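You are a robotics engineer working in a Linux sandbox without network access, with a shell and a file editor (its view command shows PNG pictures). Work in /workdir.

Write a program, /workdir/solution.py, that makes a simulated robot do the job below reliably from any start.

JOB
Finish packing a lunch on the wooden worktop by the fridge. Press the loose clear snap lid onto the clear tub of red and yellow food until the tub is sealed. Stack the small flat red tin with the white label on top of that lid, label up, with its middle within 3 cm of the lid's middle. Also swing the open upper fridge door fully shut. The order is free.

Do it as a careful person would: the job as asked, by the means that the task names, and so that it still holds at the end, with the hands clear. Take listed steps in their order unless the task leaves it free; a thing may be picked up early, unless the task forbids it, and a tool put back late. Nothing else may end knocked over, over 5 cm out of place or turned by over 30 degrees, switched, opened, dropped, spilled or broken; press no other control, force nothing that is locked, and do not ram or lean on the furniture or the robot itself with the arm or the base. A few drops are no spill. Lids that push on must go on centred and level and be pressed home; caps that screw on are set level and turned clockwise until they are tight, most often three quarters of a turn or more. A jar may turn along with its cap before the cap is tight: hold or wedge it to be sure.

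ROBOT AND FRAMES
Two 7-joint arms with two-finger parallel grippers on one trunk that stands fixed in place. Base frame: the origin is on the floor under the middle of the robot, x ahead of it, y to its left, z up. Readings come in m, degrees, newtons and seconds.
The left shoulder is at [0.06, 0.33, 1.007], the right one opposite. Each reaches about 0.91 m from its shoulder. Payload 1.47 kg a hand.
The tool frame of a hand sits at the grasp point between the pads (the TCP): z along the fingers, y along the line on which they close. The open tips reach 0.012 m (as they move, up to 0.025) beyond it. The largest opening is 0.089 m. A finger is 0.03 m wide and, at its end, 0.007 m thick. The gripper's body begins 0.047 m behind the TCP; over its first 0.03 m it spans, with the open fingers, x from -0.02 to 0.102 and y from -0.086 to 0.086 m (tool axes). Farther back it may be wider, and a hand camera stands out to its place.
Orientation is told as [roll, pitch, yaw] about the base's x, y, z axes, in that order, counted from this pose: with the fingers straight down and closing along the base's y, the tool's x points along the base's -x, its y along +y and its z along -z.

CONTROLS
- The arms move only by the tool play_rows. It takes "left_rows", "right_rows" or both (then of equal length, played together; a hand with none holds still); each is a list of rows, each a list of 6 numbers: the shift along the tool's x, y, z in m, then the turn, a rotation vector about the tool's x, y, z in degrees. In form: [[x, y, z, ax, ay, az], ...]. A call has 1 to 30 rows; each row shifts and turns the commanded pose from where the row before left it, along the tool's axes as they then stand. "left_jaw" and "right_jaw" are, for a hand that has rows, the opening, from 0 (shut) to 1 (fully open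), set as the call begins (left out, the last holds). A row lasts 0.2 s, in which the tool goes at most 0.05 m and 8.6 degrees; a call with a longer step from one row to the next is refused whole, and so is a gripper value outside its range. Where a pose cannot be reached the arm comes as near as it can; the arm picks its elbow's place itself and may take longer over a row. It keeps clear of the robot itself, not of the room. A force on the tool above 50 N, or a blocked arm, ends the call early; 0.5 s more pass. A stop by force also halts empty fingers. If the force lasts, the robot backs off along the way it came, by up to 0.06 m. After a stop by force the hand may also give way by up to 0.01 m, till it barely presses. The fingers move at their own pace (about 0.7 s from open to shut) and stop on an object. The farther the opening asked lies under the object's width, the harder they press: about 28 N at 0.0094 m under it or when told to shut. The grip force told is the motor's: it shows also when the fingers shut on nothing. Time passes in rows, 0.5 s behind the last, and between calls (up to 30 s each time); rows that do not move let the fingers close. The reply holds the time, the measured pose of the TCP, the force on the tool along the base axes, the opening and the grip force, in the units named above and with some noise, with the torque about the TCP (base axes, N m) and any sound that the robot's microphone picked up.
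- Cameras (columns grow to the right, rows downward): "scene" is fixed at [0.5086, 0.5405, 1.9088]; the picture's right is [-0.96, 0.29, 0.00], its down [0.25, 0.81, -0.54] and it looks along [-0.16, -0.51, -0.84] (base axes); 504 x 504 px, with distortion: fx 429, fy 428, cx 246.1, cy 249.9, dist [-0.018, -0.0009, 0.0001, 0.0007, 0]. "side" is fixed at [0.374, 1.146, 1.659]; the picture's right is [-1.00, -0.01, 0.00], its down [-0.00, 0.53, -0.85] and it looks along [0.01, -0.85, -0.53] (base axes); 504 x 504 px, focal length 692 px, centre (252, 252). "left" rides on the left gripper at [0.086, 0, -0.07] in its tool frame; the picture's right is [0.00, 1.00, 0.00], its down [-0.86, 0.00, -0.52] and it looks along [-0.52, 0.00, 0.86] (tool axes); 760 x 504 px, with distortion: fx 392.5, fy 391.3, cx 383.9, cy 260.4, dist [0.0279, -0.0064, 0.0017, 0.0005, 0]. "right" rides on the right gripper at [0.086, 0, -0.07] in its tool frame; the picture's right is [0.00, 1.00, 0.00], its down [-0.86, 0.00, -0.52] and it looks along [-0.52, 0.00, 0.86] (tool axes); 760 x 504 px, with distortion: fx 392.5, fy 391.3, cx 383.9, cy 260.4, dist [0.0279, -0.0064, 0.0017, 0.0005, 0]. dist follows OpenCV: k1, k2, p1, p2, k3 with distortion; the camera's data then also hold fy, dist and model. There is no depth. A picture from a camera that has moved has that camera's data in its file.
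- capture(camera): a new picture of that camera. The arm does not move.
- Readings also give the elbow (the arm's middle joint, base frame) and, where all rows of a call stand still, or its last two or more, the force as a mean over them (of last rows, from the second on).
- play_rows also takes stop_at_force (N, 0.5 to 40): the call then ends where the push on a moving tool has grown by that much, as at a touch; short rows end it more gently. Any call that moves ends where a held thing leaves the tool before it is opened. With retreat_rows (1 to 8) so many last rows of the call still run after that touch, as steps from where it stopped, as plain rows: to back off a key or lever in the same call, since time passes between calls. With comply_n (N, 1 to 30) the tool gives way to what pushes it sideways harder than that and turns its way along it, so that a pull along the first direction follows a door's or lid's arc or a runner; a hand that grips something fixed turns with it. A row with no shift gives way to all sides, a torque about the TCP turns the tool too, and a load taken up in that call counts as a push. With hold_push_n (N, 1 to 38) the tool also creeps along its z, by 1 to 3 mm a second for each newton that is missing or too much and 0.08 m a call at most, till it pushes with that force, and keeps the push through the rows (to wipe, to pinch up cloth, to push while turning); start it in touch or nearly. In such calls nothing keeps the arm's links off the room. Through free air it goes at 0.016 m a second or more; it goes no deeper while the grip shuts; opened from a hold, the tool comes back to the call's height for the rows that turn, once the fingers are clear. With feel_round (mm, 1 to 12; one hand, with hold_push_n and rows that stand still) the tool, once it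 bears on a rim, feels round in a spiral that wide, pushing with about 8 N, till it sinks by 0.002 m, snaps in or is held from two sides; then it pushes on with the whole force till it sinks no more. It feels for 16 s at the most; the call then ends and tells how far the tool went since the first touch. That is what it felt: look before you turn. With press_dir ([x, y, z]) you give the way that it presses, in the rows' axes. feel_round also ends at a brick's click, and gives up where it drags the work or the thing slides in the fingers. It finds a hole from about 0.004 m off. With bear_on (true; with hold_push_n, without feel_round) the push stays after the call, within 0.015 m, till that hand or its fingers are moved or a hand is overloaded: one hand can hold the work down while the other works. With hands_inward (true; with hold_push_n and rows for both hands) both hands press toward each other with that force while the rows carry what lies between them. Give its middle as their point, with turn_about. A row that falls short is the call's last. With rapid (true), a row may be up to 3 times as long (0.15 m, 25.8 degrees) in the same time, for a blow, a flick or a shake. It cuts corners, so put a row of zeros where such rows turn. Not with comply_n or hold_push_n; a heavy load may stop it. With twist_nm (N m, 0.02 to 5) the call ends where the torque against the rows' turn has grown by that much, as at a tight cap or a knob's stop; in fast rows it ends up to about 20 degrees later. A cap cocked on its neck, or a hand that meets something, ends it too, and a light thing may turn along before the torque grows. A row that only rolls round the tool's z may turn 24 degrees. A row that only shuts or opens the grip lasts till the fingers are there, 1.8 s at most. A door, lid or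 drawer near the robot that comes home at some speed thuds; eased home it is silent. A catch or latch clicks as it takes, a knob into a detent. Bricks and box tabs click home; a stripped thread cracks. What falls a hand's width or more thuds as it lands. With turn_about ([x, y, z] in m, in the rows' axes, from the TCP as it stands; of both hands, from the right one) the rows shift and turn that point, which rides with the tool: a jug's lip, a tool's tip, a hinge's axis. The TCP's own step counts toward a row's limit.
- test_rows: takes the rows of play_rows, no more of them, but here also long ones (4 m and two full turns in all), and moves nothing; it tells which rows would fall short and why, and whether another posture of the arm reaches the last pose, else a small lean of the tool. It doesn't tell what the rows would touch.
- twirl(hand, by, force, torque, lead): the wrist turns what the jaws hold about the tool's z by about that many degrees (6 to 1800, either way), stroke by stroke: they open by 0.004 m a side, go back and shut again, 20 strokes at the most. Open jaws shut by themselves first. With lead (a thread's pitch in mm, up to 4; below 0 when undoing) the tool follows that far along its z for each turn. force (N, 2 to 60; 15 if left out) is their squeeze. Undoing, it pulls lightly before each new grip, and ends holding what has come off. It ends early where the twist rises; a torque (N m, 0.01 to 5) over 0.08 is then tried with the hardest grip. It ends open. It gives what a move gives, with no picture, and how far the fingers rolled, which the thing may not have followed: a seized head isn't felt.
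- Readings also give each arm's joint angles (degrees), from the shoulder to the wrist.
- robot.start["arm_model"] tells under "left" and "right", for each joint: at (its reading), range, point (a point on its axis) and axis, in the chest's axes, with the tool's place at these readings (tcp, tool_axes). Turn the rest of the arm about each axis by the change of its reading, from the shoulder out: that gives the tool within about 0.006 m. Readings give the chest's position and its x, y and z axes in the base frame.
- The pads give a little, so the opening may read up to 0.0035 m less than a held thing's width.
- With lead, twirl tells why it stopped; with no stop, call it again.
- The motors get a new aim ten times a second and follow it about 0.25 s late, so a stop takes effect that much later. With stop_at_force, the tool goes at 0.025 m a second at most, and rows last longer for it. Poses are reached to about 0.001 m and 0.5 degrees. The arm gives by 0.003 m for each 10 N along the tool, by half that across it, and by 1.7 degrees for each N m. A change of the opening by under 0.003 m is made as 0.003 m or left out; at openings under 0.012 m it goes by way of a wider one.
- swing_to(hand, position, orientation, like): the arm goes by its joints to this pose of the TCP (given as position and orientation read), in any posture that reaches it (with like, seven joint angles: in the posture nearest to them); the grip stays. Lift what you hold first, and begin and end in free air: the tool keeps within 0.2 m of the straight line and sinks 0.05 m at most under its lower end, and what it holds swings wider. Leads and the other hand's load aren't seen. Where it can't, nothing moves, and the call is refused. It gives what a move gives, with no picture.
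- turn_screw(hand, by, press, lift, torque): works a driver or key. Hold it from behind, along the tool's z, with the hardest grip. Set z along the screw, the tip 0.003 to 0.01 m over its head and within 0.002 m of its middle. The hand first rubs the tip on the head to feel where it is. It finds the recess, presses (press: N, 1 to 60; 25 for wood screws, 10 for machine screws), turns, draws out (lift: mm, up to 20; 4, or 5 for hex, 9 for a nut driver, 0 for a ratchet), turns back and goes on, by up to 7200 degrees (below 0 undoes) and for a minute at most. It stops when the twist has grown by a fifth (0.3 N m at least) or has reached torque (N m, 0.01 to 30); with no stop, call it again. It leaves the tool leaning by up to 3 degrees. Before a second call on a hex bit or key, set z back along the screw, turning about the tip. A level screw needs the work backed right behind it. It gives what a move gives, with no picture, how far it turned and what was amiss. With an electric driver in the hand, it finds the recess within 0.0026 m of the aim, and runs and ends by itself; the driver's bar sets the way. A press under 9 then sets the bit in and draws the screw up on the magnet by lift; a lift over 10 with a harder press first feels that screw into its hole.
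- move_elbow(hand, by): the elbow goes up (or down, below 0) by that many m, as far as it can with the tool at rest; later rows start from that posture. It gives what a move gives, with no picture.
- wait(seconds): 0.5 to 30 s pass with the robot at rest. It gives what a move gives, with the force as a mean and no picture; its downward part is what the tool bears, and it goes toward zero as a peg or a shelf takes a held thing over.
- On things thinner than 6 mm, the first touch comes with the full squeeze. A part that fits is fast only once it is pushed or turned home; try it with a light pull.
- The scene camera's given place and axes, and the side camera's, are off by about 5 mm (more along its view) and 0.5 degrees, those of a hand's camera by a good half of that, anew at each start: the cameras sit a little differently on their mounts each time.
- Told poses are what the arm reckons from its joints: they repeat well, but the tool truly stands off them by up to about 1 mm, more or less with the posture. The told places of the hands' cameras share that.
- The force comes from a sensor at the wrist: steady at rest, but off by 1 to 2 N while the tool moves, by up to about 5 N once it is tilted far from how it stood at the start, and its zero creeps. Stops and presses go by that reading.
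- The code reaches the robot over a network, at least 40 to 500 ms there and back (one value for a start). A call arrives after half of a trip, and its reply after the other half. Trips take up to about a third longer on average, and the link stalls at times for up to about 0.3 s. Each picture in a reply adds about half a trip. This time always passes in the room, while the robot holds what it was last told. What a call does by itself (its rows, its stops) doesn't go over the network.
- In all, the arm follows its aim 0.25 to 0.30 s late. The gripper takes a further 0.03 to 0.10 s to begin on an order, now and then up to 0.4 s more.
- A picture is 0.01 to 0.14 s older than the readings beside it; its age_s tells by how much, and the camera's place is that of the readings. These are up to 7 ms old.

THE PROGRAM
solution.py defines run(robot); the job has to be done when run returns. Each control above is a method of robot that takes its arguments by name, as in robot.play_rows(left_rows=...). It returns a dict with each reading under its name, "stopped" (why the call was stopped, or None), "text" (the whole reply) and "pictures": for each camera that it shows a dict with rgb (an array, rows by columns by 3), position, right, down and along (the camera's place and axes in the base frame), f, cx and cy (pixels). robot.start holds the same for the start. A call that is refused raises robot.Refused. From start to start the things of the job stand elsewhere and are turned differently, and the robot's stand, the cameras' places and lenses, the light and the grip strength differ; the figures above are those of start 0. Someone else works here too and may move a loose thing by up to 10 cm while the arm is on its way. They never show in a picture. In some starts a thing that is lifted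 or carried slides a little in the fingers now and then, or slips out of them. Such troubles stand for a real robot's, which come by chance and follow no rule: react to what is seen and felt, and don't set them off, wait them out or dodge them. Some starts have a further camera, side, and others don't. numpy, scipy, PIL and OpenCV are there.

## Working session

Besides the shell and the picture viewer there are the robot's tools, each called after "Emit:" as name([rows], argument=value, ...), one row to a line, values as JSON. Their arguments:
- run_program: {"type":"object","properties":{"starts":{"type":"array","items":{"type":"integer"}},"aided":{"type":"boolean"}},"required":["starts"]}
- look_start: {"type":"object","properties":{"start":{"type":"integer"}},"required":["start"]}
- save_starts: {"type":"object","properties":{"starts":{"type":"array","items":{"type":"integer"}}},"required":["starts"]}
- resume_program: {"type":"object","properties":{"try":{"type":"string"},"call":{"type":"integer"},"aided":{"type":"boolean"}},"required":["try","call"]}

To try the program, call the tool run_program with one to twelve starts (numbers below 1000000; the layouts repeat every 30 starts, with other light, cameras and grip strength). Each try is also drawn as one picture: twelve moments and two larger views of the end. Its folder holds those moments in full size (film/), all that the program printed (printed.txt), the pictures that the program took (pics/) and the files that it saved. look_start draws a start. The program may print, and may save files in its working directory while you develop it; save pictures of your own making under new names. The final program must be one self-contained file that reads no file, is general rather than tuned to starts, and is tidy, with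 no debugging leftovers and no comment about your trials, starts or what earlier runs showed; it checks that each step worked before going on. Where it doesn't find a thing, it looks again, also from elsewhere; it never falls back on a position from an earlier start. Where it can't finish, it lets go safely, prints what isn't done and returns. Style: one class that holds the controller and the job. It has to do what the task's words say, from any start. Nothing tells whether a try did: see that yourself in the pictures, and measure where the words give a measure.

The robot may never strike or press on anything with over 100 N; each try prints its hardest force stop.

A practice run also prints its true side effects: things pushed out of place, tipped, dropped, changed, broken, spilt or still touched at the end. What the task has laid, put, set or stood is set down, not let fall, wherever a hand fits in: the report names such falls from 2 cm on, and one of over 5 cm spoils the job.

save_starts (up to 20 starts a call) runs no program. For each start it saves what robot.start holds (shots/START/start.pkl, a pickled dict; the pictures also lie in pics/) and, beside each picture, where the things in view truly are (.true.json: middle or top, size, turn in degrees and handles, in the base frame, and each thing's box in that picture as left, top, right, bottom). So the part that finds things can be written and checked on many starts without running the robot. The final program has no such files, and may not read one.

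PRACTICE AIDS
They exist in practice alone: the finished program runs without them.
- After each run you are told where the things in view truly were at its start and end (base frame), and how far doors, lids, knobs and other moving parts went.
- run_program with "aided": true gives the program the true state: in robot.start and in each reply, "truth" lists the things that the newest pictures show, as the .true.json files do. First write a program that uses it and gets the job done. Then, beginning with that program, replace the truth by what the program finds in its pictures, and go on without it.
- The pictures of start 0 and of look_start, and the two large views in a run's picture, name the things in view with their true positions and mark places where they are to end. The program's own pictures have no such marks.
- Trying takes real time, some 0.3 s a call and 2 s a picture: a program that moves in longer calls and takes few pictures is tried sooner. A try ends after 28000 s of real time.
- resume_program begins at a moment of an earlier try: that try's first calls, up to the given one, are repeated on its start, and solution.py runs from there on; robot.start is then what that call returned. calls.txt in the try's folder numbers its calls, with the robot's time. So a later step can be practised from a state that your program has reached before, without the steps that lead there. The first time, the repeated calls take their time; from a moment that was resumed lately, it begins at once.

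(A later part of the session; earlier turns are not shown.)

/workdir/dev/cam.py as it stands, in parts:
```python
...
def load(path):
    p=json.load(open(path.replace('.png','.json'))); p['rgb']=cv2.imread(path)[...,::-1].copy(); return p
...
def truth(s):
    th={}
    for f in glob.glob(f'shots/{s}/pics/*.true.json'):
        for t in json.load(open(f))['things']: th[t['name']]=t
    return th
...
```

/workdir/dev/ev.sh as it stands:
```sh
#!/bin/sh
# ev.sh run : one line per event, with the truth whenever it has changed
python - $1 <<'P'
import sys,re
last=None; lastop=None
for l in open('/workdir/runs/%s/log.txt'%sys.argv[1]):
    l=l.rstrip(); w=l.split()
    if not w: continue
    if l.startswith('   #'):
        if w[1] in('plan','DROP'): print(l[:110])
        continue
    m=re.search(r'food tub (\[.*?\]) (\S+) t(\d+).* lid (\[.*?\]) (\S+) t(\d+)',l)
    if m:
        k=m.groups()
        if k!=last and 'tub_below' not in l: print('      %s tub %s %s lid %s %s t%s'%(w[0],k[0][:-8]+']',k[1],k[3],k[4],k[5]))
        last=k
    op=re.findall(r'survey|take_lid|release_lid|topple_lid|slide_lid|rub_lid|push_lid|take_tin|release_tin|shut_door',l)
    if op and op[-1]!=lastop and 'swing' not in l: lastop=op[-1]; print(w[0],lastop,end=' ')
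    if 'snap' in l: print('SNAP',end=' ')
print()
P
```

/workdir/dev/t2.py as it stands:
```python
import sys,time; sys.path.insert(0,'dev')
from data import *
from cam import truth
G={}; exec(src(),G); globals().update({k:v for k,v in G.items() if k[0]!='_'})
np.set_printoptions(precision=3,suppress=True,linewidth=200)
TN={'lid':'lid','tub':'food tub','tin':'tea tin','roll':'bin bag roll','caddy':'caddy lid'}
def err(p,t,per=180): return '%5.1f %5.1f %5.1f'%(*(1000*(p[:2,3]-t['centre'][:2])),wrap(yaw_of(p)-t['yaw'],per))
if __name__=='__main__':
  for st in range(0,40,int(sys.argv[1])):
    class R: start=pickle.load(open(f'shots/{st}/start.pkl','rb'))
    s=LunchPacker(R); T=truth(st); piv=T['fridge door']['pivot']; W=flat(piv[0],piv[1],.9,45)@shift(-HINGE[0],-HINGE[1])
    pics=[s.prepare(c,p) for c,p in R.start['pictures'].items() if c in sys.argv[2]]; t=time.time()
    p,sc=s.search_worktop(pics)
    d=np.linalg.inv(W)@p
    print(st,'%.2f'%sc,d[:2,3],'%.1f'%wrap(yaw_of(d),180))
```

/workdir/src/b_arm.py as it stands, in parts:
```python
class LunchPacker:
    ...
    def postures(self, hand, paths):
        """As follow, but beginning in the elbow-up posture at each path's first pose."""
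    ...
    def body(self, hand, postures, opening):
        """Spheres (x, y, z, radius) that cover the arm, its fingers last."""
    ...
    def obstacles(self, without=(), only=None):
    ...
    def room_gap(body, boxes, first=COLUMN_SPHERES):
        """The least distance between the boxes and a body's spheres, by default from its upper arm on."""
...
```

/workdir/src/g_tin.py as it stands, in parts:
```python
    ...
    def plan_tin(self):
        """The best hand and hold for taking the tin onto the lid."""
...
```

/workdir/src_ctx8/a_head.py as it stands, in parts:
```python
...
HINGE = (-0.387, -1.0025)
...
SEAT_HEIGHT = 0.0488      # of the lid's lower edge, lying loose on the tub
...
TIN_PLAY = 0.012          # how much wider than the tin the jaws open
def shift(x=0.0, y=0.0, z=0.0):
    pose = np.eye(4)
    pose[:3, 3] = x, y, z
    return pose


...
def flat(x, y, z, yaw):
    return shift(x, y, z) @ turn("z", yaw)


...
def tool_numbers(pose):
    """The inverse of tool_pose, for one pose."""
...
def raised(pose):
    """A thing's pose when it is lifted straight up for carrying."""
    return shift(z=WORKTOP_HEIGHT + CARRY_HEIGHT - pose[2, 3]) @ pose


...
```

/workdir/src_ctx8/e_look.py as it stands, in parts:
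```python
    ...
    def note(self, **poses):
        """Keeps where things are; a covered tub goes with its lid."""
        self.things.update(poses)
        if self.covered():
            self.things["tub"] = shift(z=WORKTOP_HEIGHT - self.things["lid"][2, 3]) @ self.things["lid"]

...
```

Emit:
run_program(starts=[300,301,302,303,304,305,306,307,308,309,310,311], aided=true)

```text
start 300: the program ran to its end; ended at 201 s after 124 calls; force stops 0; side effects: none; picture: runs/059_start300/film.png
truly, at the start (base frame, m): fridge door middle [0.669, -0.622, 1.262], turned to 35.0 degrees (shut 0.0, open 112.0); food tub middle [0.486, 0.165, 0.927], turned -132.0 degrees; tea tin middle [0.55, 0.073, 0.913], turned 70.0 degrees; lid middle [0.332, 0.332, 0.905], turned 45.0 degrees
truly, at the end (base frame, m): fridge door middle [0.755, -0.471, 1.262], turned to 0.0 degrees (shut 0.0, open 112.0); food tub middle [0.486, 0.163, 0.927], turned -132.0 degrees; tea tin middle [0.488, 0.163, 0.97], turned 70.0 degrees; lid middle [0.486, 0.163, 0.952], turned 47.0 degrees; bin bag roll middle [0.605, 0.293, 0.922], turned 135.0 degrees
truly, parts that move: fridge door turns from 0 (shut) to 112 (open) degrees: 35 at the start, -0 to 35 on the way, 0 at the end; contact grill dial turns from 0 (shut) to 160 (open) degrees: 0 at the start, 0 to 0 on the way, 0 at the end

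start 301: the program ran to its end; ended at 332 s after 195 calls; force stops 0; side effects: none; picture: runs/059_start301/film.png
truly, at the start (base frame, m): fridge door middle [0.704, -0.657, 1.262], turned to 35.0 degrees (shut 0.0, open 112.0); food tub middle [0.498, 0.137, 0.927], turned 105.0 degrees; tea tin middle [0.697, 0.056, 0.913], turned 13.0 degrees; lid middle [0.368, 0.297, 0.905], turned 45.0 degrees
truly, at the end (base frame, m): fridge door middle [0.791, -0.506, 1.262], turned to 0.0 degrees (shut 0.0, open 112.0); food tub middle [0.548, 0.117, 0.927], turned 105.0 degrees; tea tin middle [0.548, 0.115, 0.97], turned 13.0 degrees; lid middle [0.548, 0.117, 0.952], turned 105.0 degrees; bin bag roll middle [0.661, 0.329, 0.922], turned 135.0 degrees; utensil unit top drawer middle [0.54, 0.311, 0.767], slid to 0.0 (shut 0.0, open 0.384); minute timer knob middle [0.528, 0.639, 0.889], turned to 0.0 degrees (shut 0.0, open 300.0)
truly, parts that move: fridge door turns from 0 (shut) to 112 (open) degrees: 35 at the start, -0 to 35 on the way, 0 at the end; utensil unit top drawer slides from 0 (shut) to 384 (open) mm: 0 at the start, 0 to 0 on the way, 0 at the end; kettle lid turns from 0 (shut) to 82 (open) degrees: -0 at the start, -0 to -0 on the way, -0 at the end; minute timer knob turns from 0 (shut) to 300 (open) degrees: 0 at the start, 0 to 0 on the way, 0 at the end; utensil unit middle drawer slides from 0 (shut) to 384 (open) mm: 0 at the start, 0 to 0 on the way, 0 at the end

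start 302: the program ran to its end; ended at 213 s after 126 calls; force stops 0; side effects: none; picture: runs/059_start302/film.png
truly, at the start (base frame, m): fridge door middle [0.669, -0.622, 1.262], turned to 35.0 degrees (shut 0.0, open 112.0); food tub middle [0.5, 0.21, 0.927], turned 167.0 degrees; tea tin middle [0.567, 0.015, 0.913], turned -165.0 degrees; lid middle [0.332, 0.332, 0.905], turned 45.0 degrees
truly, at the end (base frame, m): fridge door middle [0.755, -0.471, 1.262], turned to 0.0 degrees (shut 0.0, open 112.0); food tub middle [0.5, 0.209, 0.927], turned 167.0 degrees; tea tin middle [0.5, 0.21, 0.97], turned -165.0 degrees; lid middle [0.5, 0.209, 0.952], turned -13.0 degrees; bin bag roll middle [0.672, 0.361, 0.922], turned 135.0 degrees
truly, parts that move: fridge door turns from 0 (shut) to 112 (open) degrees: 35 at the start, -0 to 35 on the way, 0 at the end; contact grill dial turns from 0 (shut) to 160 (open) degrees: 0 at the start, 0 to 0 on the way, 0 at the end

start 303: the program ran to its end; ended at 284 s after 130 calls; force stops 0; side effects: none; picture: runs/059_start303/film.png
truly, at the start (base frame, m): fridge door middle [0.634, -0.587, 1.262], turned to 35.0 degrees (shut 0.0, open 112.0); food tub middle [0.473, 0.319, 0.927], turned -136.0 degrees; tea tin middle [0.588, 0.229, 0.913], turned 178.0 degrees; lid middle [0.297, 0.368, 0.905], turned 45.0 degrees; caddy lid middle [0.697, 0.279, 0.968], turned 45.0 degrees
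truly, at the end (base frame, m): fridge door middle [0.72, -0.436, 1.262], turned to 0.0 degrees (shut 0.0, open 112.0); food tub middle [0.472, 0.318, 0.927], turned -136.0 degrees; tea tin middle [0.471, 0.318, 0.97], turned 178.0 degrees; lid middle [0.472, 0.318, 0.952], turned 44.0 degrees; bin bag roll middle [0.569, 0.421, 0.922], turned 135.0 degrees; caddy lid middle [0.697, 0.279, 0.968], turned 45.0 degrees; utensil unit top drawer middle [0.469, 0.381, 0.767], slid to 0.0 (shut 0.0, open 0.384); tea bag caddy middle [0.697, 0.279, 0.931], turned 45.0 degrees
truly, parts that move: fridge door turns from 0 (shut) to 112 (open) degrees: 35 at the start, -0 to 35 on the way, 0 at the end; utensil unit top drawer slides from 0 (shut) to 384 (open) mm: 0 at the start, 0 to 0 on the way, 0 at the end; tea cupboard door turns from 0 (shut) to 88 (open) degrees: 0 at the start, 0 to 0 on the way, 0 at the end; minute timer knob turns from 0 (shut) to 300 (open) degrees: 0 at the start, 0 to 0 on the way, 0 at the end; contact grill dial turns from 0 (shut) to 160 (open) degrees: 0 at the start, 0 to 0 on the way, 0 at the end; warming drawer knob turns from 0 (shut) to 80 (open) degrees: 0 at the start, 0 to 0 on the way, 0 at the end; utensil unit middle drawer slides from 0 (shut) to 384 (open) mm: 0 at the start, 0 to 0 on the way, 0 at the end; contact grill lid turns from 0 (shut) to 98 (open) degrees: -0 at the start, -0 to -0 on the way, -0 at the end

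start 304: the program ran to its end; ended at 317 s after 175 calls; force stops 0; side effects: none; picture: runs/059_start304/film.png
truly, at the start (base frame, m): fridge door middle [0.634, -0.587, 1.262], turned to 35.0 degrees (shut 0.0, open 112.0); food tub middle [0.46, 0.239, 0.927], turned 124.0 degrees; tea tin middle [0.607, 0.129, 0.913], turned -45.0 degrees; lid middle [0.297, 0.368, 0.905], turned 45.0 degrees; caddy lid middle [0.713, 0.203, 0.968], turned 45.0 degrees; bin bag roll middle [0.586, 0.345, 0.922], turned 135.0 degrees
truly, at the end (base frame, m): fridge door middle [0.72, -0.436, 1.262], turned to 0.0 degrees (shut 0.0, open 112.0); food tub middle [0.463, 0.236, 0.927], turned 125.0 degrees; tea tin middle [0.465, 0.237, 0.97], turned -45.0 degrees; lid middle [0.463, 0.236, 0.952], turned -54.0 degrees; bin bag roll middle [0.586, 0.345, 0.922], turned 135.0 degrees; caddy lid middle [0.713, 0.203, 0.968], turned 45.0 degrees; tea bag caddy middle [0.713, 0.203, 0.931], turned 45.0 degrees
truly, parts that move: fridge door turns from 0 (shut) to 112 (open) degrees: 35 at the start, -0 to 35 on the way, 0 at the end; minute timer knob turns from 0 (shut) to 300 (open) degrees: 0 at the start, 0 to 0 on the way, 0 at the end; warming drawer knob turns from 0 (shut) to 80 (open) degrees: -0 at the start, -0 to -0 on the way, -0 at the end; contact grill dial turns from 0 (shut) to 160 (open) degrees: 0 at the start, 0 to 0 on the way, 0 at the end; grill knob turns from 0 (shut) to 160 (open) degrees: -0 at the start, -0 to -0 on the way, -0 at the end

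start 305: the program ran to its end; ended at 328 s after 192 calls; force stops 0; side effects: none; picture: runs/059_start305/film.png
truly, at the start (base frame, m): fridge door middle [0.634, -0.587, 1.262], turned to 35.0 degrees (shut 0.0, open 112.0); food tub middle [0.461, 0.25, 0.927], turned 101.0 degrees; tea tin middle [0.653, 0.213, 0.913], turned -47.0 degrees; lid middle [0.297, 0.368, 0.905], turned 45.0 degrees; bin bag roll middle [0.633, 0.392, 0.922], turned 135.0 degrees
truly, at the end (base frame, m): fridge door middle [0.72, -0.436, 1.262], turned to 0.0 degrees (shut 0.0, open 112.0); food tub middle [0.52, 0.324, 0.927], turned 102.0 degrees; tea tin middle [0.523, 0.324, 0.97], turned -47.0 degrees; lid middle [0.52, 0.324, 0.952], turned -78.0 degrees; bin bag roll middle [0.633, 0.392, 0.922], turned 135.0 degrees
truly, parts that move: fridge door turns from 0 (shut) to 112 (open) degrees: 35 at the start, -0 to 35 on the way, 0 at the end; minute timer knob turns from 0 (shut) to 300 (open) degrees: 0 at the start, 0 to 0 on the way, 0 at the end; warming drawer knob turns from 0 (shut) to 80 (open) degrees: -0 at the start, -0 to -0 on the way, -0 at the end; grill knob turns from 0 (shut) to 160 (open) degrees: -0 at the start, -0 to -0 on the way, -0 at the end; contact grill lid turns from 0 (shut) to 98 (open) degrees: -0 at the start, -0 to -0 on the way, -0 at the end

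start 306: the program ran to its end; ended at 223 s after 127 calls; force stops 0; side effects: none; picture: runs/059_start306/film.png
truly, at the start (base frame, m): fridge door middle [0.669, -0.622, 1.262], turned to 35.0 degrees (shut 0.0, open 112.0); food tub middle [0.489, 0.239, 0.927], turned -149.0 degrees; tea tin middle [0.588, -0.014, 0.913], turned 121.0 degrees; lid middle [0.332, 0.332, 0.905], turned 45.0 degrees
truly, at the end (base frame, m): fridge door middle [0.755, -0.471, 1.262], turned to 0.0 degrees (shut 0.0, open 112.0); food tub middle [0.489, 0.236, 0.927], turned -148.0 degrees; tea tin middle [0.491, 0.235, 0.97], turned 120.0 degrees; lid middle [0.489, 0.236, 0.952], turned 31.0 degrees; bin bag roll middle [0.603, 0.387, 0.922], turned 135.0 degrees; caddy lid middle [0.73, 0.246, 0.968], turned 45.0 degrees
truly, parts that move: fridge door turns from 0 (shut) to 112 (open) degrees: 35 at the start, -0 to 35 on the way, 0 at the end; kettle lid turns from 0 (shut) to 82 (open) degrees: -0 at the start, -0 to -0 on the way, -0 at the end; contact grill lid turns from 0 (shut) to 98 (open) degrees: -0 at the start, -0 to -0 on the way, -0 at the end

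start 307: the program ran to its end; ended at 649 s after 328 calls; force stops 0; side effects: none; picture: runs/059_start307/film.png
truly, at the start (base frame, m): fridge door middle [0.669, -0.622, 1.262], turned to 35.0 degrees (shut 0.0, open 112.0); food tub middle [0.453, 0.199, 0.927], turned -53.0 degrees; tea tin middle [0.602, 0.094, 0.913], turned -101.0 degrees; lid middle [0.332, 0.332, 0.905], turned 45.0 degrees; bin bag roll middle [0.63, 0.36, 0.922], turned 135.0 degrees; caddy lid middle [0.757, 0.218, 0.968], turned 45.0 degrees
truly, at the end (base frame, m): fridge door middle [0.755, -0.471, 1.262], turned to 0.0 degrees (shut 0.0, open 112.0); food tub middle [0.498, 0.166, 0.927], turned -52.0 degrees; tea tin middle [0.602, 0.094, 0.913], turned -101.0 degrees; lid middle [0.498, 0.166, 0.952], turned 128.0 degrees; bin bag roll middle [0.63, 0.36, 0.922], turned 135.0 degrees; utensil unit top drawer middle [0.505, 0.346, 0.767], slid to 0.0 (shut 0.0, open 0.384)
truly, parts that move: fridge door turns from 0 (shut) to 112 (open) degrees: 35 at the start, -0 to 35 on the way, 0 at the end; utensil unit top drawer slides from 0 (shut) to 384 (open) mm: 0 at the start, 0 to 0 on the way, 0 at the end; kettle lid turns from 0 (shut) to 82 (open) degrees: -0 at the start, -0 to -0 on the way, -0 at the end; minute timer knob turns from 0 (shut) to 300 (open) degrees: 0 at the start, 0 to 0 on the way, 0 at the end; utensil unit middle drawer slides from 0 (shut) to 384 (open) mm: 0 at the start, 0 to 0 on the way, 0 at the end
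Setback (seal the tub): the lid slipped out
Setback (stack the tin): no way was found to take the tin
Setback (stack the tin): no way was found to take the tin
Setback (stack the tin): no way was found to take the tin
Setback (stack the tin): no way was found to take the tin
NOT DONE (stack the tin): no way was found to take the tin

start 308: the program ran to its end; ended at 259 s after 129 calls; force stops 0; side effects: none; picture: runs/059_start308/film.png
truly, at the start (base frame, m): fridge door middle [0.704, -0.657, 1.262], turned to 35.0 degrees (shut 0.0, open 112.0); food tub middle [0.537, 0.201, 0.927], turned 107.0 degrees; tea tin middle [0.617, -0.053, 0.913], turned -7.0 degrees; lid middle [0.368, 0.297, 0.905], turned 45.0 degrees; bin bag roll middle [0.654, 0.271, 0.922], turned 135.0 degrees; caddy lid middle [0.781, 0.13, 0.968], turned 45.0 degrees; tea bag caddy middle [0.781, 0.13, 0.931], turned 45.0 degrees
truly, at the end (base frame, m): fridge door middle [0.791, -0.506, 1.262], turned to 0.0 degrees (shut 0.0, open 112.0); food tub middle [0.538, 0.201, 0.927], turned 107.0 degrees; tea tin middle [0.539, 0.2, 0.97], turned -8.0 degrees; lid middle [0.538, 0.201, 0.952], turned 107.0 degrees; bin bag roll middle [0.654, 0.271, 0.922], turned 135.0 degrees
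truly, parts that move: fridge door turns from 0 (shut) to 112 (open) degrees: 35 at the start, -0 to 35 on the way, 0 at the end; utensil unit middle drawer slides from 0 (shut) to 384 (open) mm: 0 at the start, 0 to 0 on the way, 0 at the end

start 309: the program ran to its end; ended at 256 s after 130 calls; force stops 0; side effects: none; picture: runs/059_start309/film.png
truly, at the start (base frame, m): fridge door middle [0.669, -0.622, 1.262], turned to 35.0 degrees (shut 0.0, open 112.0); food tub middle [0.477, 0.204, 0.927], turned 112.0 degrees; tea tin middle [0.608, 0.008, 0.913], turned 163.0 degrees; lid middle [0.332, 0.332, 0.905], turned 45.0 degrees; bin bag roll middle [0.619, 0.308, 0.922], turned 135.0 degrees; caddy lid middle [0.746, 0.166, 0.968], turned 45.0 degrees; tea bag caddy middle [0.746, 0.166, 0.931], turned 45.0 degrees
truly, at the end (base frame, m): fridge door middle [0.755, -0.471, 1.262], turned to 0.0 degrees (shut 0.0, open 112.0); food tub middle [0.477, 0.205, 0.927], turned 112.0 degrees; tea tin middle [0.477, 0.202, 0.97], turned 162.0 degrees; lid middle [0.477, 0.205, 0.952], turned 112.0 degrees; bin bag roll middle [0.619, 0.308, 0.922], turned 135.0 degrees; utensil unit top drawer middle [0.505, 0.346, 0.767], slid to 0.0 (shut 0.0, open 0.384)
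truly, parts that move: fridge door turns from 0 (shut) to 112 (open) degrees: 35 at the start, -0 to 35 on the way, 0 at the end; utensil unit top drawer slides from 0 (shut) to 384 (open) mm: 0 at the start, 0 to 0 on the way, 0 at the end; utensil unit middle drawer slides from 0 (shut) to 384 (open) mm: 0 at the start, 0 to 0 on the way, 0 at the end

start 310: the program ran to its end; ended at 879 s after 385 calls; force stops 0; side effects: none; picture: runs/059_start310/film.png
truly, at the start (base frame, m): fridge door middle [0.669, -0.622, 1.262], turned to 35.0 degrees (shut 0.0, open 112.0); food tub middle [0.515, 0.24, 0.927], turned 119.0 degrees; tea tin middle [0.653, 0.112, 0.913], turned -8.0 degrees; lid middle [0.332, 0.332, 0.905], turned 45.0 degrees
truly, at the end (base frame, m): fridge door middle [0.755, -0.471, 1.262], turned to 0.0 degrees (shut 0.0, open 112.0); food tub middle [0.583, 0.221, 0.927], turned 119.0 degrees; tea tin middle [0.653, 0.112, 0.913], turned -8.0 degrees; lid middle [0.583, 0.221, 0.952], turned -61.0 degrees; bin bag roll middle [0.677, 0.366, 0.922], turned 135.0 degrees; utensil unit top drawer middle [0.505, 0.346, 0.767], slid to 0.0 (shut 0.0, open 0.384)
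truly, parts that move: fridge door turns from 0 (shut) to 112 (open) degrees: 35 at the start, -0 to 35 on the way, 0 at the end; utensil unit top drawer slides from 0 (shut) to 384 (open) mm: 0 at the start, 0 to 0 on the way, 0 at the end; tea cupboard door turns from 0 (shut) to 88 (open) degrees: 0 at the start, 0 to 0 on the way, 0 at the end; warming drawer knob turns from 0 (shut) to 80 (open) degrees: -0 at the start, -0 to -0 on the way, -0 at the end; utensil unit middle drawer slides from 0 (shut) to 384 (open) mm: 0 at the start, 0 to 0 on the way, 0 at the end; contact grill lid turns from 0 (shut) to 98 (open) degrees: -0 at the start, -0 to -0 on the way, -0 at the end
Setback (stack the tin): the fingers met something beside the tin
Setback (stack the tin): the fingers met something beside the tin
Setback (stack the tin): the fingers met something beside the tin
Setback (stack the tin): the fingers met something beside the tin
NOT DONE (stack the tin): the fingers met something beside the tin

start 311: the program ran to its end; ended at 241 s after 130 calls; force stops 0; side effects: none; picture: runs/059_start311/film.png
truly, at the start (base frame, m): fridge door middle [0.669, -0.693, 1.262], turned to 35.0 degrees (shut 0.0, open 112.0); food tub middle [0.525, 0.124, 0.927], turned -150.0 degrees; tea tin middle [0.635, -0.068, 0.913], turned 8.0 degrees; lid middle [0.332, 0.262, 0.905], turned 45.0 degrees
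truly, at the end (base frame, m): fridge door middle [0.755, -0.542, 1.262], turned to 0.0 degrees (shut 0.0, open 112.0); food tub middle [0.526, 0.123, 0.927], turned -150.0 degrees; tea tin middle [0.527, 0.122, 0.97], turned 8.0 degrees; lid middle [0.526, 0.123, 0.952], turned 31.0 degrees; bin bag roll middle [0.62, 0.3, 0.922], turned 135.0 degrees
truly, parts that move: fridge door turns from 0 (shut) to 112 (open) degrees: 35 at the start, -0 to 35 on the way, 0 at the end
```

View /workdir/runs/059_start310/film.png

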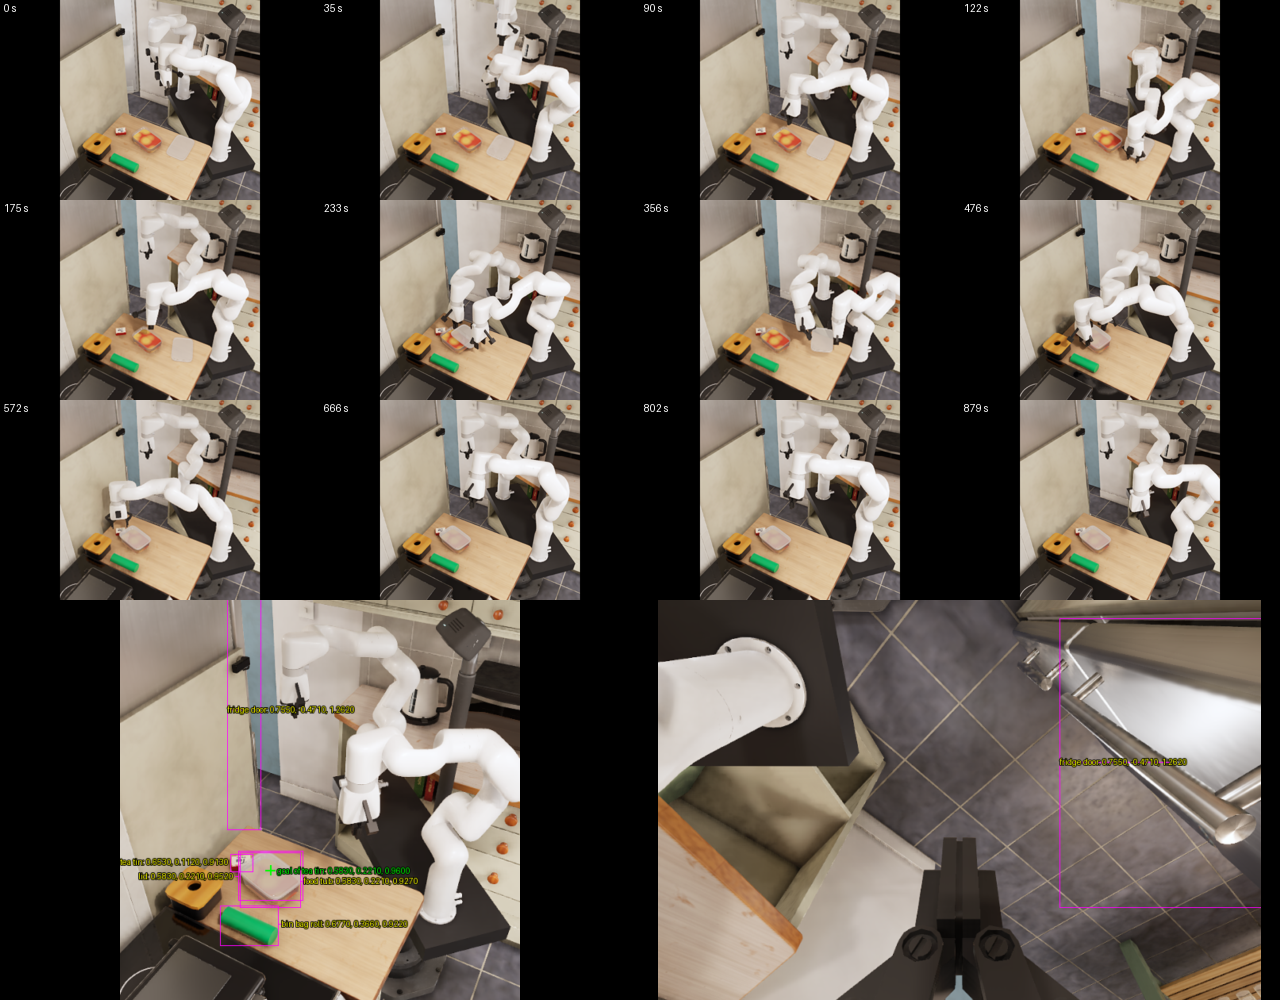

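```bash
cd /workdir; dev/ev.sh 059_start307 | cut -c1-200; dev/ev.sh 059_start310 | cut -c1-200;  grep -n "take_tin\|tin plan\|release_tin" runs/059_start310/log.txt | sed 's/attempt>stack_tin>//' | cut -c1-200 | head -14; grep "tin plan" runs/059_start310/log.txt
```

```text
      1 tub [0.453, 0.199] -53.0 lid [0.332, 0.332, 0.905] 45.0 t0
3 survey 13 shut_door    # plan half 0.09 psi 45>127 [0.4511 0.1984 0.9488] [-0. -0.  0.] [ -3.  -0. -90.]
47 take_lid       66 tub [0.497, 0.171] -53.0 lid [0.452, 0.198, 0.963] 127.0 t1
      68 tub [0.497, 0.171] -53.0 lid [0.451, 0.198, 0.963] 127.0 t1
84 release_lid       91 tub [0.497, 0.171] -53.0 lid [0.332, 0.33, 0.905] 46.0 t0
   # plan half 0.09 psi 46>127 [0.4953 0.1703 0.9488] [-0. -0.  0.] [ -3.  -0. -90.]
109 take_lid 122 release_lid 127 survey       131 tub [0.497, 0.171] -53.0 lid [0.382, 0.239, 0.932] 64.0 t26
140 topple_lid       145 tub [0.497, 0.171] -53.0 lid [0.387, 0.268, 0.905] 44.0 t0
145 survey    # plan half 0.09 psi 44>127 [0.495  0.1704 0.9488] [-0. -0.  0.] [ -3.  -0. -90.]
171 take_lid       190 tub [0.499, 0.168] -52.0 lid [0.496, 0.17, 0.964] 127.0 t2
194 release_lid       203 tub [0.499, 0.168] -52.0 lid [0.496, 0.172, 0.955] 127.0 t2
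214 rub_lid 216 push_lid SNAP       223 tub [0.498, 0.166] -52.0 lid [0.498, 0.166, 0.952] 128.0 t0
236 survey 
      1 tub [0.515, 0.24] 119.0 lid [0.332, 0.332, 0.905] 45.0 t0
3 survey 13 shut_door    # plan half 0.09 psi 45>66 [0.3297 0.3509 0.9   ] [ -0.  -0. 180.] [-3. -0. 90.]
49 take_lid 62 release_lid       70 tub [0.515, 0.24] 119.0 lid [0.329, 0.351, 0.905] 66.0 t0
   # plan half 0.09 psi 66>119 [0.5151 0.2409 0.9488] [-0. -0.  0.] [ -3.  10. -90.]
88 take_lid       103 tub [0.582, 0.222] 119.0 lid [0.515, 0.24, 0.964] 119.0 t1
117 release_lid       124 tub [0.582, 0.222] 119.0 lid [0.33, 0.352, 0.905] 67.0 t0
   # plan half 0.062 psi 157>53 [0.3334 0.3567 0.9   ] [-0. -0.  0.] [-19.  22. -90.]
154 take_lid 176 release_lid       183 tub [0.582, 0.222] 119.0 lid [0.333, 0.356, 0.905] -35.0 t0
   # plan half 0.062 psi 55>29 [0.5827 0.2221 0.9488] [-0. -0.  0.] [-11.  -0.  90.]
201 take_lid       218 tub [0.582, 0.222] 119.0 lid [0.583, 0.221, 0.963] -60.0 t1
222 release_lid       229 tub [0.582, 0.222] 119.0 lid [0.582, 0.221, 0.953] -61.0 t0
240 rub_lid 241 push_lid SNAP       250 tub [0.583, 0.221] 119.0 lid [0.583, 0.221, 0.952] -61.0 t0
260 take_tin 265 release_tin 267 survey 287 take_tin 292 release_tin 294 survey 314 take_tin 319 release_tin 321 survey 341 take_tin 346 release_tin 348 survey 368 take_tin 373 release_tin 375 survey 
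300:   # tin plan left 0.066 [ 0. 12. 90.]
301:259 t559 take_tin>park>travel>take_route>swing swing_to  r [0.3599, -0.3299, 1.1704] F[0.6, 0.2, -0.4] o0.0000   dq 1
302:260 t562 take_tin>set_jaw>move play_rows  l [0.6279, 0.0859, 1.0508] F[0.6, 0.5, 0.5] o0.0776   
303:261 t564 take_tin>travel>take_route>swing swing_to  l [0.6422, 0.0984, 1.032] F[0.4, 0.3, 0.6] o0.0776   dq 3
304:262 t567 take_tin>travel>take_route>swing swing_to  l [0.6531, 0.1116, 1.0117] F[0.4, 0.1, 0.4] o0.0776   dq 1
305:263 take_tin>capture left food tub [0.583, 0.221, 0.927] 119.0 t0 [0.9, 0.953] tea tin [0.653, 0.112, 0.913] -8.0 t0 [0.9, 0.926] lid [0.583, 0.221, 0.952] -61.0 t0 [0.947, 0.957]
307:264 t572 take_tin><genexpr>>feel_way>move play_rows {'stop_at_force': 5} l [0.6531, 0.1111, 0.971] F[0.4, 0.2, 1.6] o0.0780 stopped in row 12 (left hand): the force on the tool changed by as much 
308:265 t574 release_tin>move play_rows  l [0.6527, 0.1113, 1.0301] F[0.3, 0.4, 0.2] o0.0776   
368:   # tin plan left 0.066 [ 0. 12. 90.]
369:286 t624 take_tin>park>travel>take_route>swing swing_to  r [0.36, -0.3298, 1.1703] F[0.8, 0.5, -0.5] o0.0000   dq 1
370:287 t627 take_tin>set_jaw>move play_rows  l [0.6289, 0.0865, 1.0503] F[0.2, 0.6, 0.5] o0.0780   
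371:288 t629 take_tin>travel>take_route>swing swing_to  l [0.6419, 0.0983, 1.0327] F[0.5, 0.4, 0.5] o0.0780   dq 1
372:289 t632 take_tin>travel>take_route>swing swing_to  l [0.6522, 0.1115, 1.0124] F[0.1, 0.4, 0.5] o0.0780   dq 1
373:290 take_tin>capture left food tub [0.583, 0.221, 0.927] 119.0 t0 [0.9, 0.953] tea tin [0.653, 0.112, 0.913] -8.0 t0 [0.9, 0.926] lid [0.583, 0.221, 0.952] -61.0 t0 [0.947, 0.957]
   # tin plan left 0.066 [ 0. 12. 90.]
   # tin plan left 0.066 [ 0. 12. 90.]
   # tin plan left 0.066 [ 0. 12. 90.]
   # tin plan left 0.066 [ 0. 12. 90.]
   # tin plan left 0.066 [ 0. 12. 90.]
```

```bash
cd /workdir; cat dev/t52.py; ls dev | tr '\n' ' '; sed -n 1,60p dev/lib.py 2>/dev/null
```

```text
from t2 import *
import glob
H={}; exec(''.join(open(f).read() for f in sorted(glob.glob('src_ctx7/*.py'))),H)
for st in range(30):
    class R: start=pickle.load(open(f'shots/{st}/start.pkl','rb'))
    T={}; [T.update(truth(k)) for k in (st+210,st+180,st+30,st) if glob.glob(f'shots/{k}')]; piv=T['fridge door']['pivot']; line=[]
    for g in (H,G):
        s=g['LunchPacker'](R); s.worktop=flat(piv[0],piv[1],.9,45)@shift(-HINGE[0],-HINGE[1]); s.door_angle=0.
        s.things={n:flat(*T[TN[n]]['centre'][:2],.9,T[TN[n]]['yaw']) for n in TN if TN[n] in T}
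        plan,m=s.plan_carry(s.things['lid'],s.things['tub']@shift(z=SEAT_HEIGHT)); m2=np.nan
        if m<0: plan,m2=s.plan_stopover()
        s.note(lid=s.things['tub']@shift(z=SEAT_HEIGHT))
        try: q=s.plan_tin(); t='%s %.3f %s'%(q['hand'][0],q['width'],tool_numbers(q['hold'])[3:].round())
        except g['Setback'] as e: t=str(e)
        line.append('%6.1f %5.1f %-28s %-26s'%(m*1000,m2*1000,str(plan['ways']['right'][0]) if plan else None,t))
    print(st,*line,sep=' | ',flush=True)
body.py cam.py chk.py data.py e1.py e2.py e3.py e4.py e5.py e6.py e7.py e8.py e9.py ed.py ev.sh kin.py lg.sh lib.py mkres.py mont.py ov.py rep.py show.py spy.py summ.py t1.py t10.py t11.py t12.py t13.py t14.py t15.py t16.py t17.py t18.py t19.py t2.py t20.py t21.py t22.py t23.py t24.py t25.py t26.py t27.py t28.py t29.py t2b.py t3.py t30.py t31.py t32.py t33.py t34.py t35.py t36.py t37.py t38.py t39.py t4.py t40.py t41.py t42.py t43.py t44.py t45.py t46.py t47.py t48.py t49.py t5.py t50.py t51.py t52.py t53.py t54.py t6.py t7.py t8.py t9.py w1.py w10.py w11.py w12.py w13.py w14.py w15.py w2.py w3.py w4.py w5.py w6.py w7.py w8.py w9.py import numpy as np, cv2, pickle, time
from scipy.spatial.transform import Rotation as Rot
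R0=np.diag([-1.,1,-1])
U=np.array([1,1,0])/2**.5; V=np.array([-1,1,0])/2**.5; Z=np.array([0,0,1.])
def rpy2R(o): return Rot.from_euler('xyz',o,degrees=True).as_matrix()@R0
def R2rpy(R): return Rot.from_matrix(R@R0.T).as_euler('xyz',degrees=True)
def unit(a): a=np.asarray(a,float); return a/np.linalg.norm(a)
def hd(a): return np.array([np.cos(np.radians(a)),np.sin(np.radians(a)),0])
def frame(z,x):
    z=unit(z); x=unit(np.asarray(x,float)-np.dot(x,z)*z); return np.c_[x,np.cross(z,x),z]
def uv(u,v,z): return u*U+v*V+z*Z
class B:
    def __init__(s,robot): s.r=robot; s.s=robot.start; s.truth={t['name']:t for t in s.s.get('truth',[])}
    def up(s,o,tag=''):
        s.s=o
        for t in o.get('truth',[]) or []: s.truth[t['name']]=t
        return o
    def pose(s,h): return np.array(s.s[h+'_position']),rpy2R(s.s[h+'_orientation'])
    def show(s,h,tag=''):
        o=s.s; p=np.array(o[h+'_position'])
        print(tag,'t',o['t'],h,'p',p,'uv %.4f %.4f'%(p@U,p@V),'o',o[h+'_orientation'],'F',o[h+'_contact_force'],'T',o[h+'_wrist_torque'],'op',o[h+'_opening'],o[h+'_grasp_force'],'q',o[h+'_joint angles'],'el',o[h+'_elbow'],'STOP' if o['stopped'] else '',o['stopped'] or '',{k:v for k,v in o.items() if 'sound' in k or 'hear' in k})
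    def path(s,p0,R0_,p,R,step=.04,turn=8,n=None):
        rv=Rot.from_matrix(R0_.T@R).as_rotvec()
        n=n or max(1,int(np.ceil(max(np.linalg.norm(p-p0)/step,np.degrees(np.linalg.norm(rv))/turn))))
        return [(p0+(p-p0)*k/n,R0_@Rot.from_rotvec(rv*k/n).as_matrix()) for k in range(1,n+1)]
    def rows(s,p0,R0_,poses):
        out=[]
        for p,R in poses:
            out.append([float(x) for x in np.r_[R0_.T@(p-p0),Rot.from_matrix(R0_.T@R).as_rotvec(degrees=True)]]); p0,R0_=p,R
        return out
    def go(s,h,p=None,R=None,jaw=None,step=.04,turn=8,tag='',**kw):
        p0,Ra=s.pose(h); p=p0 if p is None else np.asarray(p,float); R=Ra if R is None else R
        rows=s.rows(p0,Ra,s.path(p0,Ra,p,R,step,turn))
        for i in range(0,len(rows),30):
            a={h+'_rows':rows[i:i+30]}
            if jaw is not None: a[h+'_jaw']=jaw
            s.up(s.r.play_rows(**a,**kw))
            if s.s['stopped']: break
        s.show(h,tag); return s.s
    def swing(s,h,p,R,like=None,tag=''):
        kw={} if like is None else {'like':[float(x) for x in like]}
        s.up(s.r.swing_to(hand=h,position=[float(x) for x in p],orientation=[float(x) for x in R2rpy(R)],**kw)); s.show(h,tag)
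    def cap(s,c):
        o=s.r.capture(camera=c)
        for t in o.get('truth',[]) or []: s.truth[t['name']]=t
        return o['pictures'][c]
    def both(s,poses,tag='',**kw):
        a={}
        for h in poses:
            p0,Ra=s.pose(h); a[h+'_rows']=s.rows(p0,Ra,poses[h])
        s.up(s.r.play_rows(**a,**kw))
        for h in poses: s.show(h,tag)
        return s.s
    def tr(s,*names):
        for n in names:
            t=s.truth.get(n); 
            if t: print('   TRUE',n,t.get('centre'),t.get('yaw'),t.get('tilt'),t.get('foot_top_z'),t.get('now'),{k:v for k,v in t.items() if k not in ('name','centre','yaw','tilt','foot_top_z','now','size','box','handles','moves','axis','pivot','shut_open')})
    def extra(s):
        ls=[l for l in s.s['text'].split('\n') if not l.startswith(('left_','right_','chest','t:','left joints','right joints'))]
        if ls: print('   TEXT',ls)
```

```bash
cd /workdir; cat dev/t2.py | head -30; cat > dev/t55.py <<'P'
# tin gaps on the 30 layouts and in the two failed runs
from t2 import *
import glob,time
def gaps(s):
    tin=s.things['tin']; boxes=s.obstacles(without=('worktop','tin'))
    try: q=s.plan_tin()
    except G['Setback']: return None
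    path=np.array([raised(tin),tin@shift(z=.02),tin])@q['hold']
    P,ab=s.postures(q['hand'],path[None]); b=s.body(q['hand'],P,q['width']+TIN_PLAY)
    return q['hand'],q['width'],tool_numbers(q['hold'])[3:].round(),round(1000*s.room_gap(b,boxes).min(),1)
def mk(st):
    class R: start=pickle.load(open(f'shots/{st}/start.pkl','rb'))
    T={}; [T.update(truth(k)) for k in (st+210,st+180,st+30,st) if glob.glob(f'shots/{k}')]; piv=T['fridge door']['pivot']
    s=LunchPacker(R); s.worktop=flat(piv[0],piv[1],.9,45)@shift(-HINGE[0],-HINGE[1]); s.door_angle=0.
    s.things={n:flat(*T[TN[n]]['centre'][:2],.9,T[TN[n]]['yaw']) for n in TN if TN[n] in T}
    return s
if __name__=='__main__':
  for st in range(30):
    s=mk(st); s.note(lid=s.things['tub']@shift(z=SEAT_HEIGHT)); t=time.time(); print(st,list(s.things),gaps(s),'%.1f s'%(time.time()-t))
  for st,t in ((7,(.498,.166,-52)),(10,(.583,.221,119))):
    s=mk(st); s.note(lid=flat(*t[:2],.9+SEAT_HEIGHT,t[2])); print(st,gaps(s))
P
python dev/t55.py
```

```text
import sys,time; sys.path.insert(0,'dev')
from data import *
from cam import truth
G={}; exec(src(),G); globals().update({k:v for k,v in G.items() if k[0]!='_'})
np.set_printoptions(precision=3,suppress=True,linewidth=200)
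TN={'lid':'lid','tub':'food tub','tin':'tea tin','roll':'bin bag roll','caddy':'caddy lid'}
def err(p,t,per=180): return '%5.1f %5.1f %5.1f'%(*(1000*(p[:2,3]-t['centre'][:2])),wrap(yaw_of(p)-t['yaw'],per))
if __name__=='__main__':
  for st in range(0,40,int(sys.argv[1])):
    class R: start=pickle.load(open(f'shots/{st}/start.pkl','rb'))
    s=LunchPacker(R); T=truth(st); piv=T['fridge door']['pivot']; W=flat(piv[0],piv[1],.9,45)@shift(-HINGE[0],-HINGE[1])
    pics=[s.prepare(c,p) for c,p in R.start['pictures'].items() if c in sys.argv[2]]; t=time.time()
    p,sc=s.search_worktop(pics)
    d=np.linalg.inv(W)@p
    print(st,'%.2f'%sc,d[:2,3],'%.1f'%wrap(yaw_of(d),180))
0 ['lid', 'tub', 'tin', 'roll', 'caddy'] ('left', 0.066, array([ -0., -12., -90.]), np.float64(16.7)) 0.4 s
1 ['lid', 'tub', 'tin', 'roll'] ('left', 0.046, array([-12.,  -0.,  -0.]), np.float64(50.8)) 0.4 s
2 ['lid', 'tub', 'tin'] ('left', 0.046, array([-0., -0.,  0.]), np.float64(51.4)) 0.3 s
3 ['lid', 'tub', 'tin', 'roll', 'caddy'] ('left', 0.046, array([ 24.,  -0., 180.]), np.float64(10.8)) 0.4 s
4 ['lid', 'tub', 'tin', 'roll', 'caddy'] ('left', 0.066, array([ -0.,  -0., -90.]), np.float64(11.8)) 0.4 s
5 ['lid', 'tub', 'tin', 'roll', 'caddy'] ('left', 0.066, array([ -0.,  -0., -90.]), np.float64(14.3)) 0.4 s
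6 ['lid', 'tub', 'tin', 'caddy'] ('left', 0.046, array([-0., -0.,  0.]), np.float64(36.1)) 0.4 s
7 ['lid', 'tub', 'tin', 'roll', 'caddy'] ('left', 0.046, array([-0., -0.,  0.]), np.float64(29.1)) 0.4 s
8 ['lid', 'tub', 'tin', 'roll', 'caddy'] ('left', 0.046, array([-12.,  -0.,  -0.]), np.float64(42.7)) 0.4 s
9 ['lid', 'tub', 'tin', 'roll', 'caddy'] ('left', 0.046, array([ -0.,  -0., 180.]), np.float64(17.4)) 0.4 s
10 ['lid', 'tub', 'tin'] ('left', 0.046, array([-0., -0.,  0.]), np.float64(36.1)) 0.3 s
11 ['lid', 'tub', 'tin'] ('left', 0.046, array([-12.,  -0.,  -0.]), np.float64(31.5)) 0.4 s
12 ['lid', 'tub', 'tin'] ('left', 0.046, array([24., -0.,  0.]), np.float64(51.5)) 0.4 s
13 ['lid', 'tub', 'tin'] ('left', 0.066, array([  0.,  12., -90.]), np.float64(20.4)) 0.3 s
14 ['lid', 'tub', 'tin'] ('left', 0.046, array([-0., -0.,  0.]), np.float64(18.0)) 0.3 s
15 ['lid', 'tub', 'tin', 'roll', 'caddy'] ('left', 0.046, array([-0., -0.,  0.]), np.float64(61.9)) 0.4 s
16 ['lid', 'tub', 'tin', 'roll', 'caddy'] ('left', 0.066, array([ 0., 12., 90.]), np.float64(14.9)) 0.4 s
17 ['lid', 'tub', 'tin'] ('left', 0.046, array([-0., -0.,  0.]), np.float64(36.4)) 0.3 s
18 ['lid', 'tub', 'tin', 'roll', 'caddy'] ('left', 0.046, array([-0., -0.,  0.]), np.float64(58.9)) 0.4 s
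19 ['lid', 'tub', 'tin', 'roll', 'caddy'] ('left', 0.066, array([-0., -0., 90.]), np.float64(19.5)) 0.4 s
20 ['lid', 'tub', 'tin', 'roll', 'caddy'] ('left', 0.046, array([24., -0.,  0.]), np.float64(25.4)) 0.4 s
21 ['lid', 'tub', 'tin'] ('left', 0.046, array([-12.,  -0.,  -0.]), np.float64(46.1)) 0.3 s
22 ['lid', 'tub', 'tin', 'roll', 'caddy'] ('left', 0.046, array([-0., -0.,  0.]), np.float64(43.5)) 0.4 s
23 ['lid', 'tub', 'tin', 'roll', 'caddy'] ('left', 0.046, array([-0., -0.,  0.]), np.float64(35.4)) 0.4 s
24 ['lid', 'tub', 'tin', 'roll', 'caddy'] ('left', 0.046, array([-0., -0.,  0.]), np.float64(19.9)) 0.4 s
25 ['lid', 'tub', 'tin', 'roll', 'caddy'] ('left', 0.046, array([-0., -0.,  0.]), np.float64(46.8)) 0.4 s
26 ['lid', 'tub', 'tin', 'roll', 'caddy'] ('left', 0.046, array([-0., -0.,  0.]), np.float64(35.4)) 0.4 s
27 ['lid', 'tub', 'tin', 'roll', 'caddy'] ('left', 0.046, array([-0., -0.,  0.]), np.float64(24.9)) 0.4 s
28 ['lid', 'tub', 'tin', 'roll', 'caddy'] ('left', 0.046, array([-0., -0.,  0.]), np.float64(57.8)) 0.4 s
29 ['lid', 'tub', 'tin'] ('left', 0.046, array([-0., -0.,  0.]), np.float64(49.0)) 0.3 s
7 ('left', 0.046, array([ 36.,  -0., 180.]), np.float64(-3.2))
10 ('left', 0.066, array([ -0., -12.,  90.]), np.float64(-2.0))
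```

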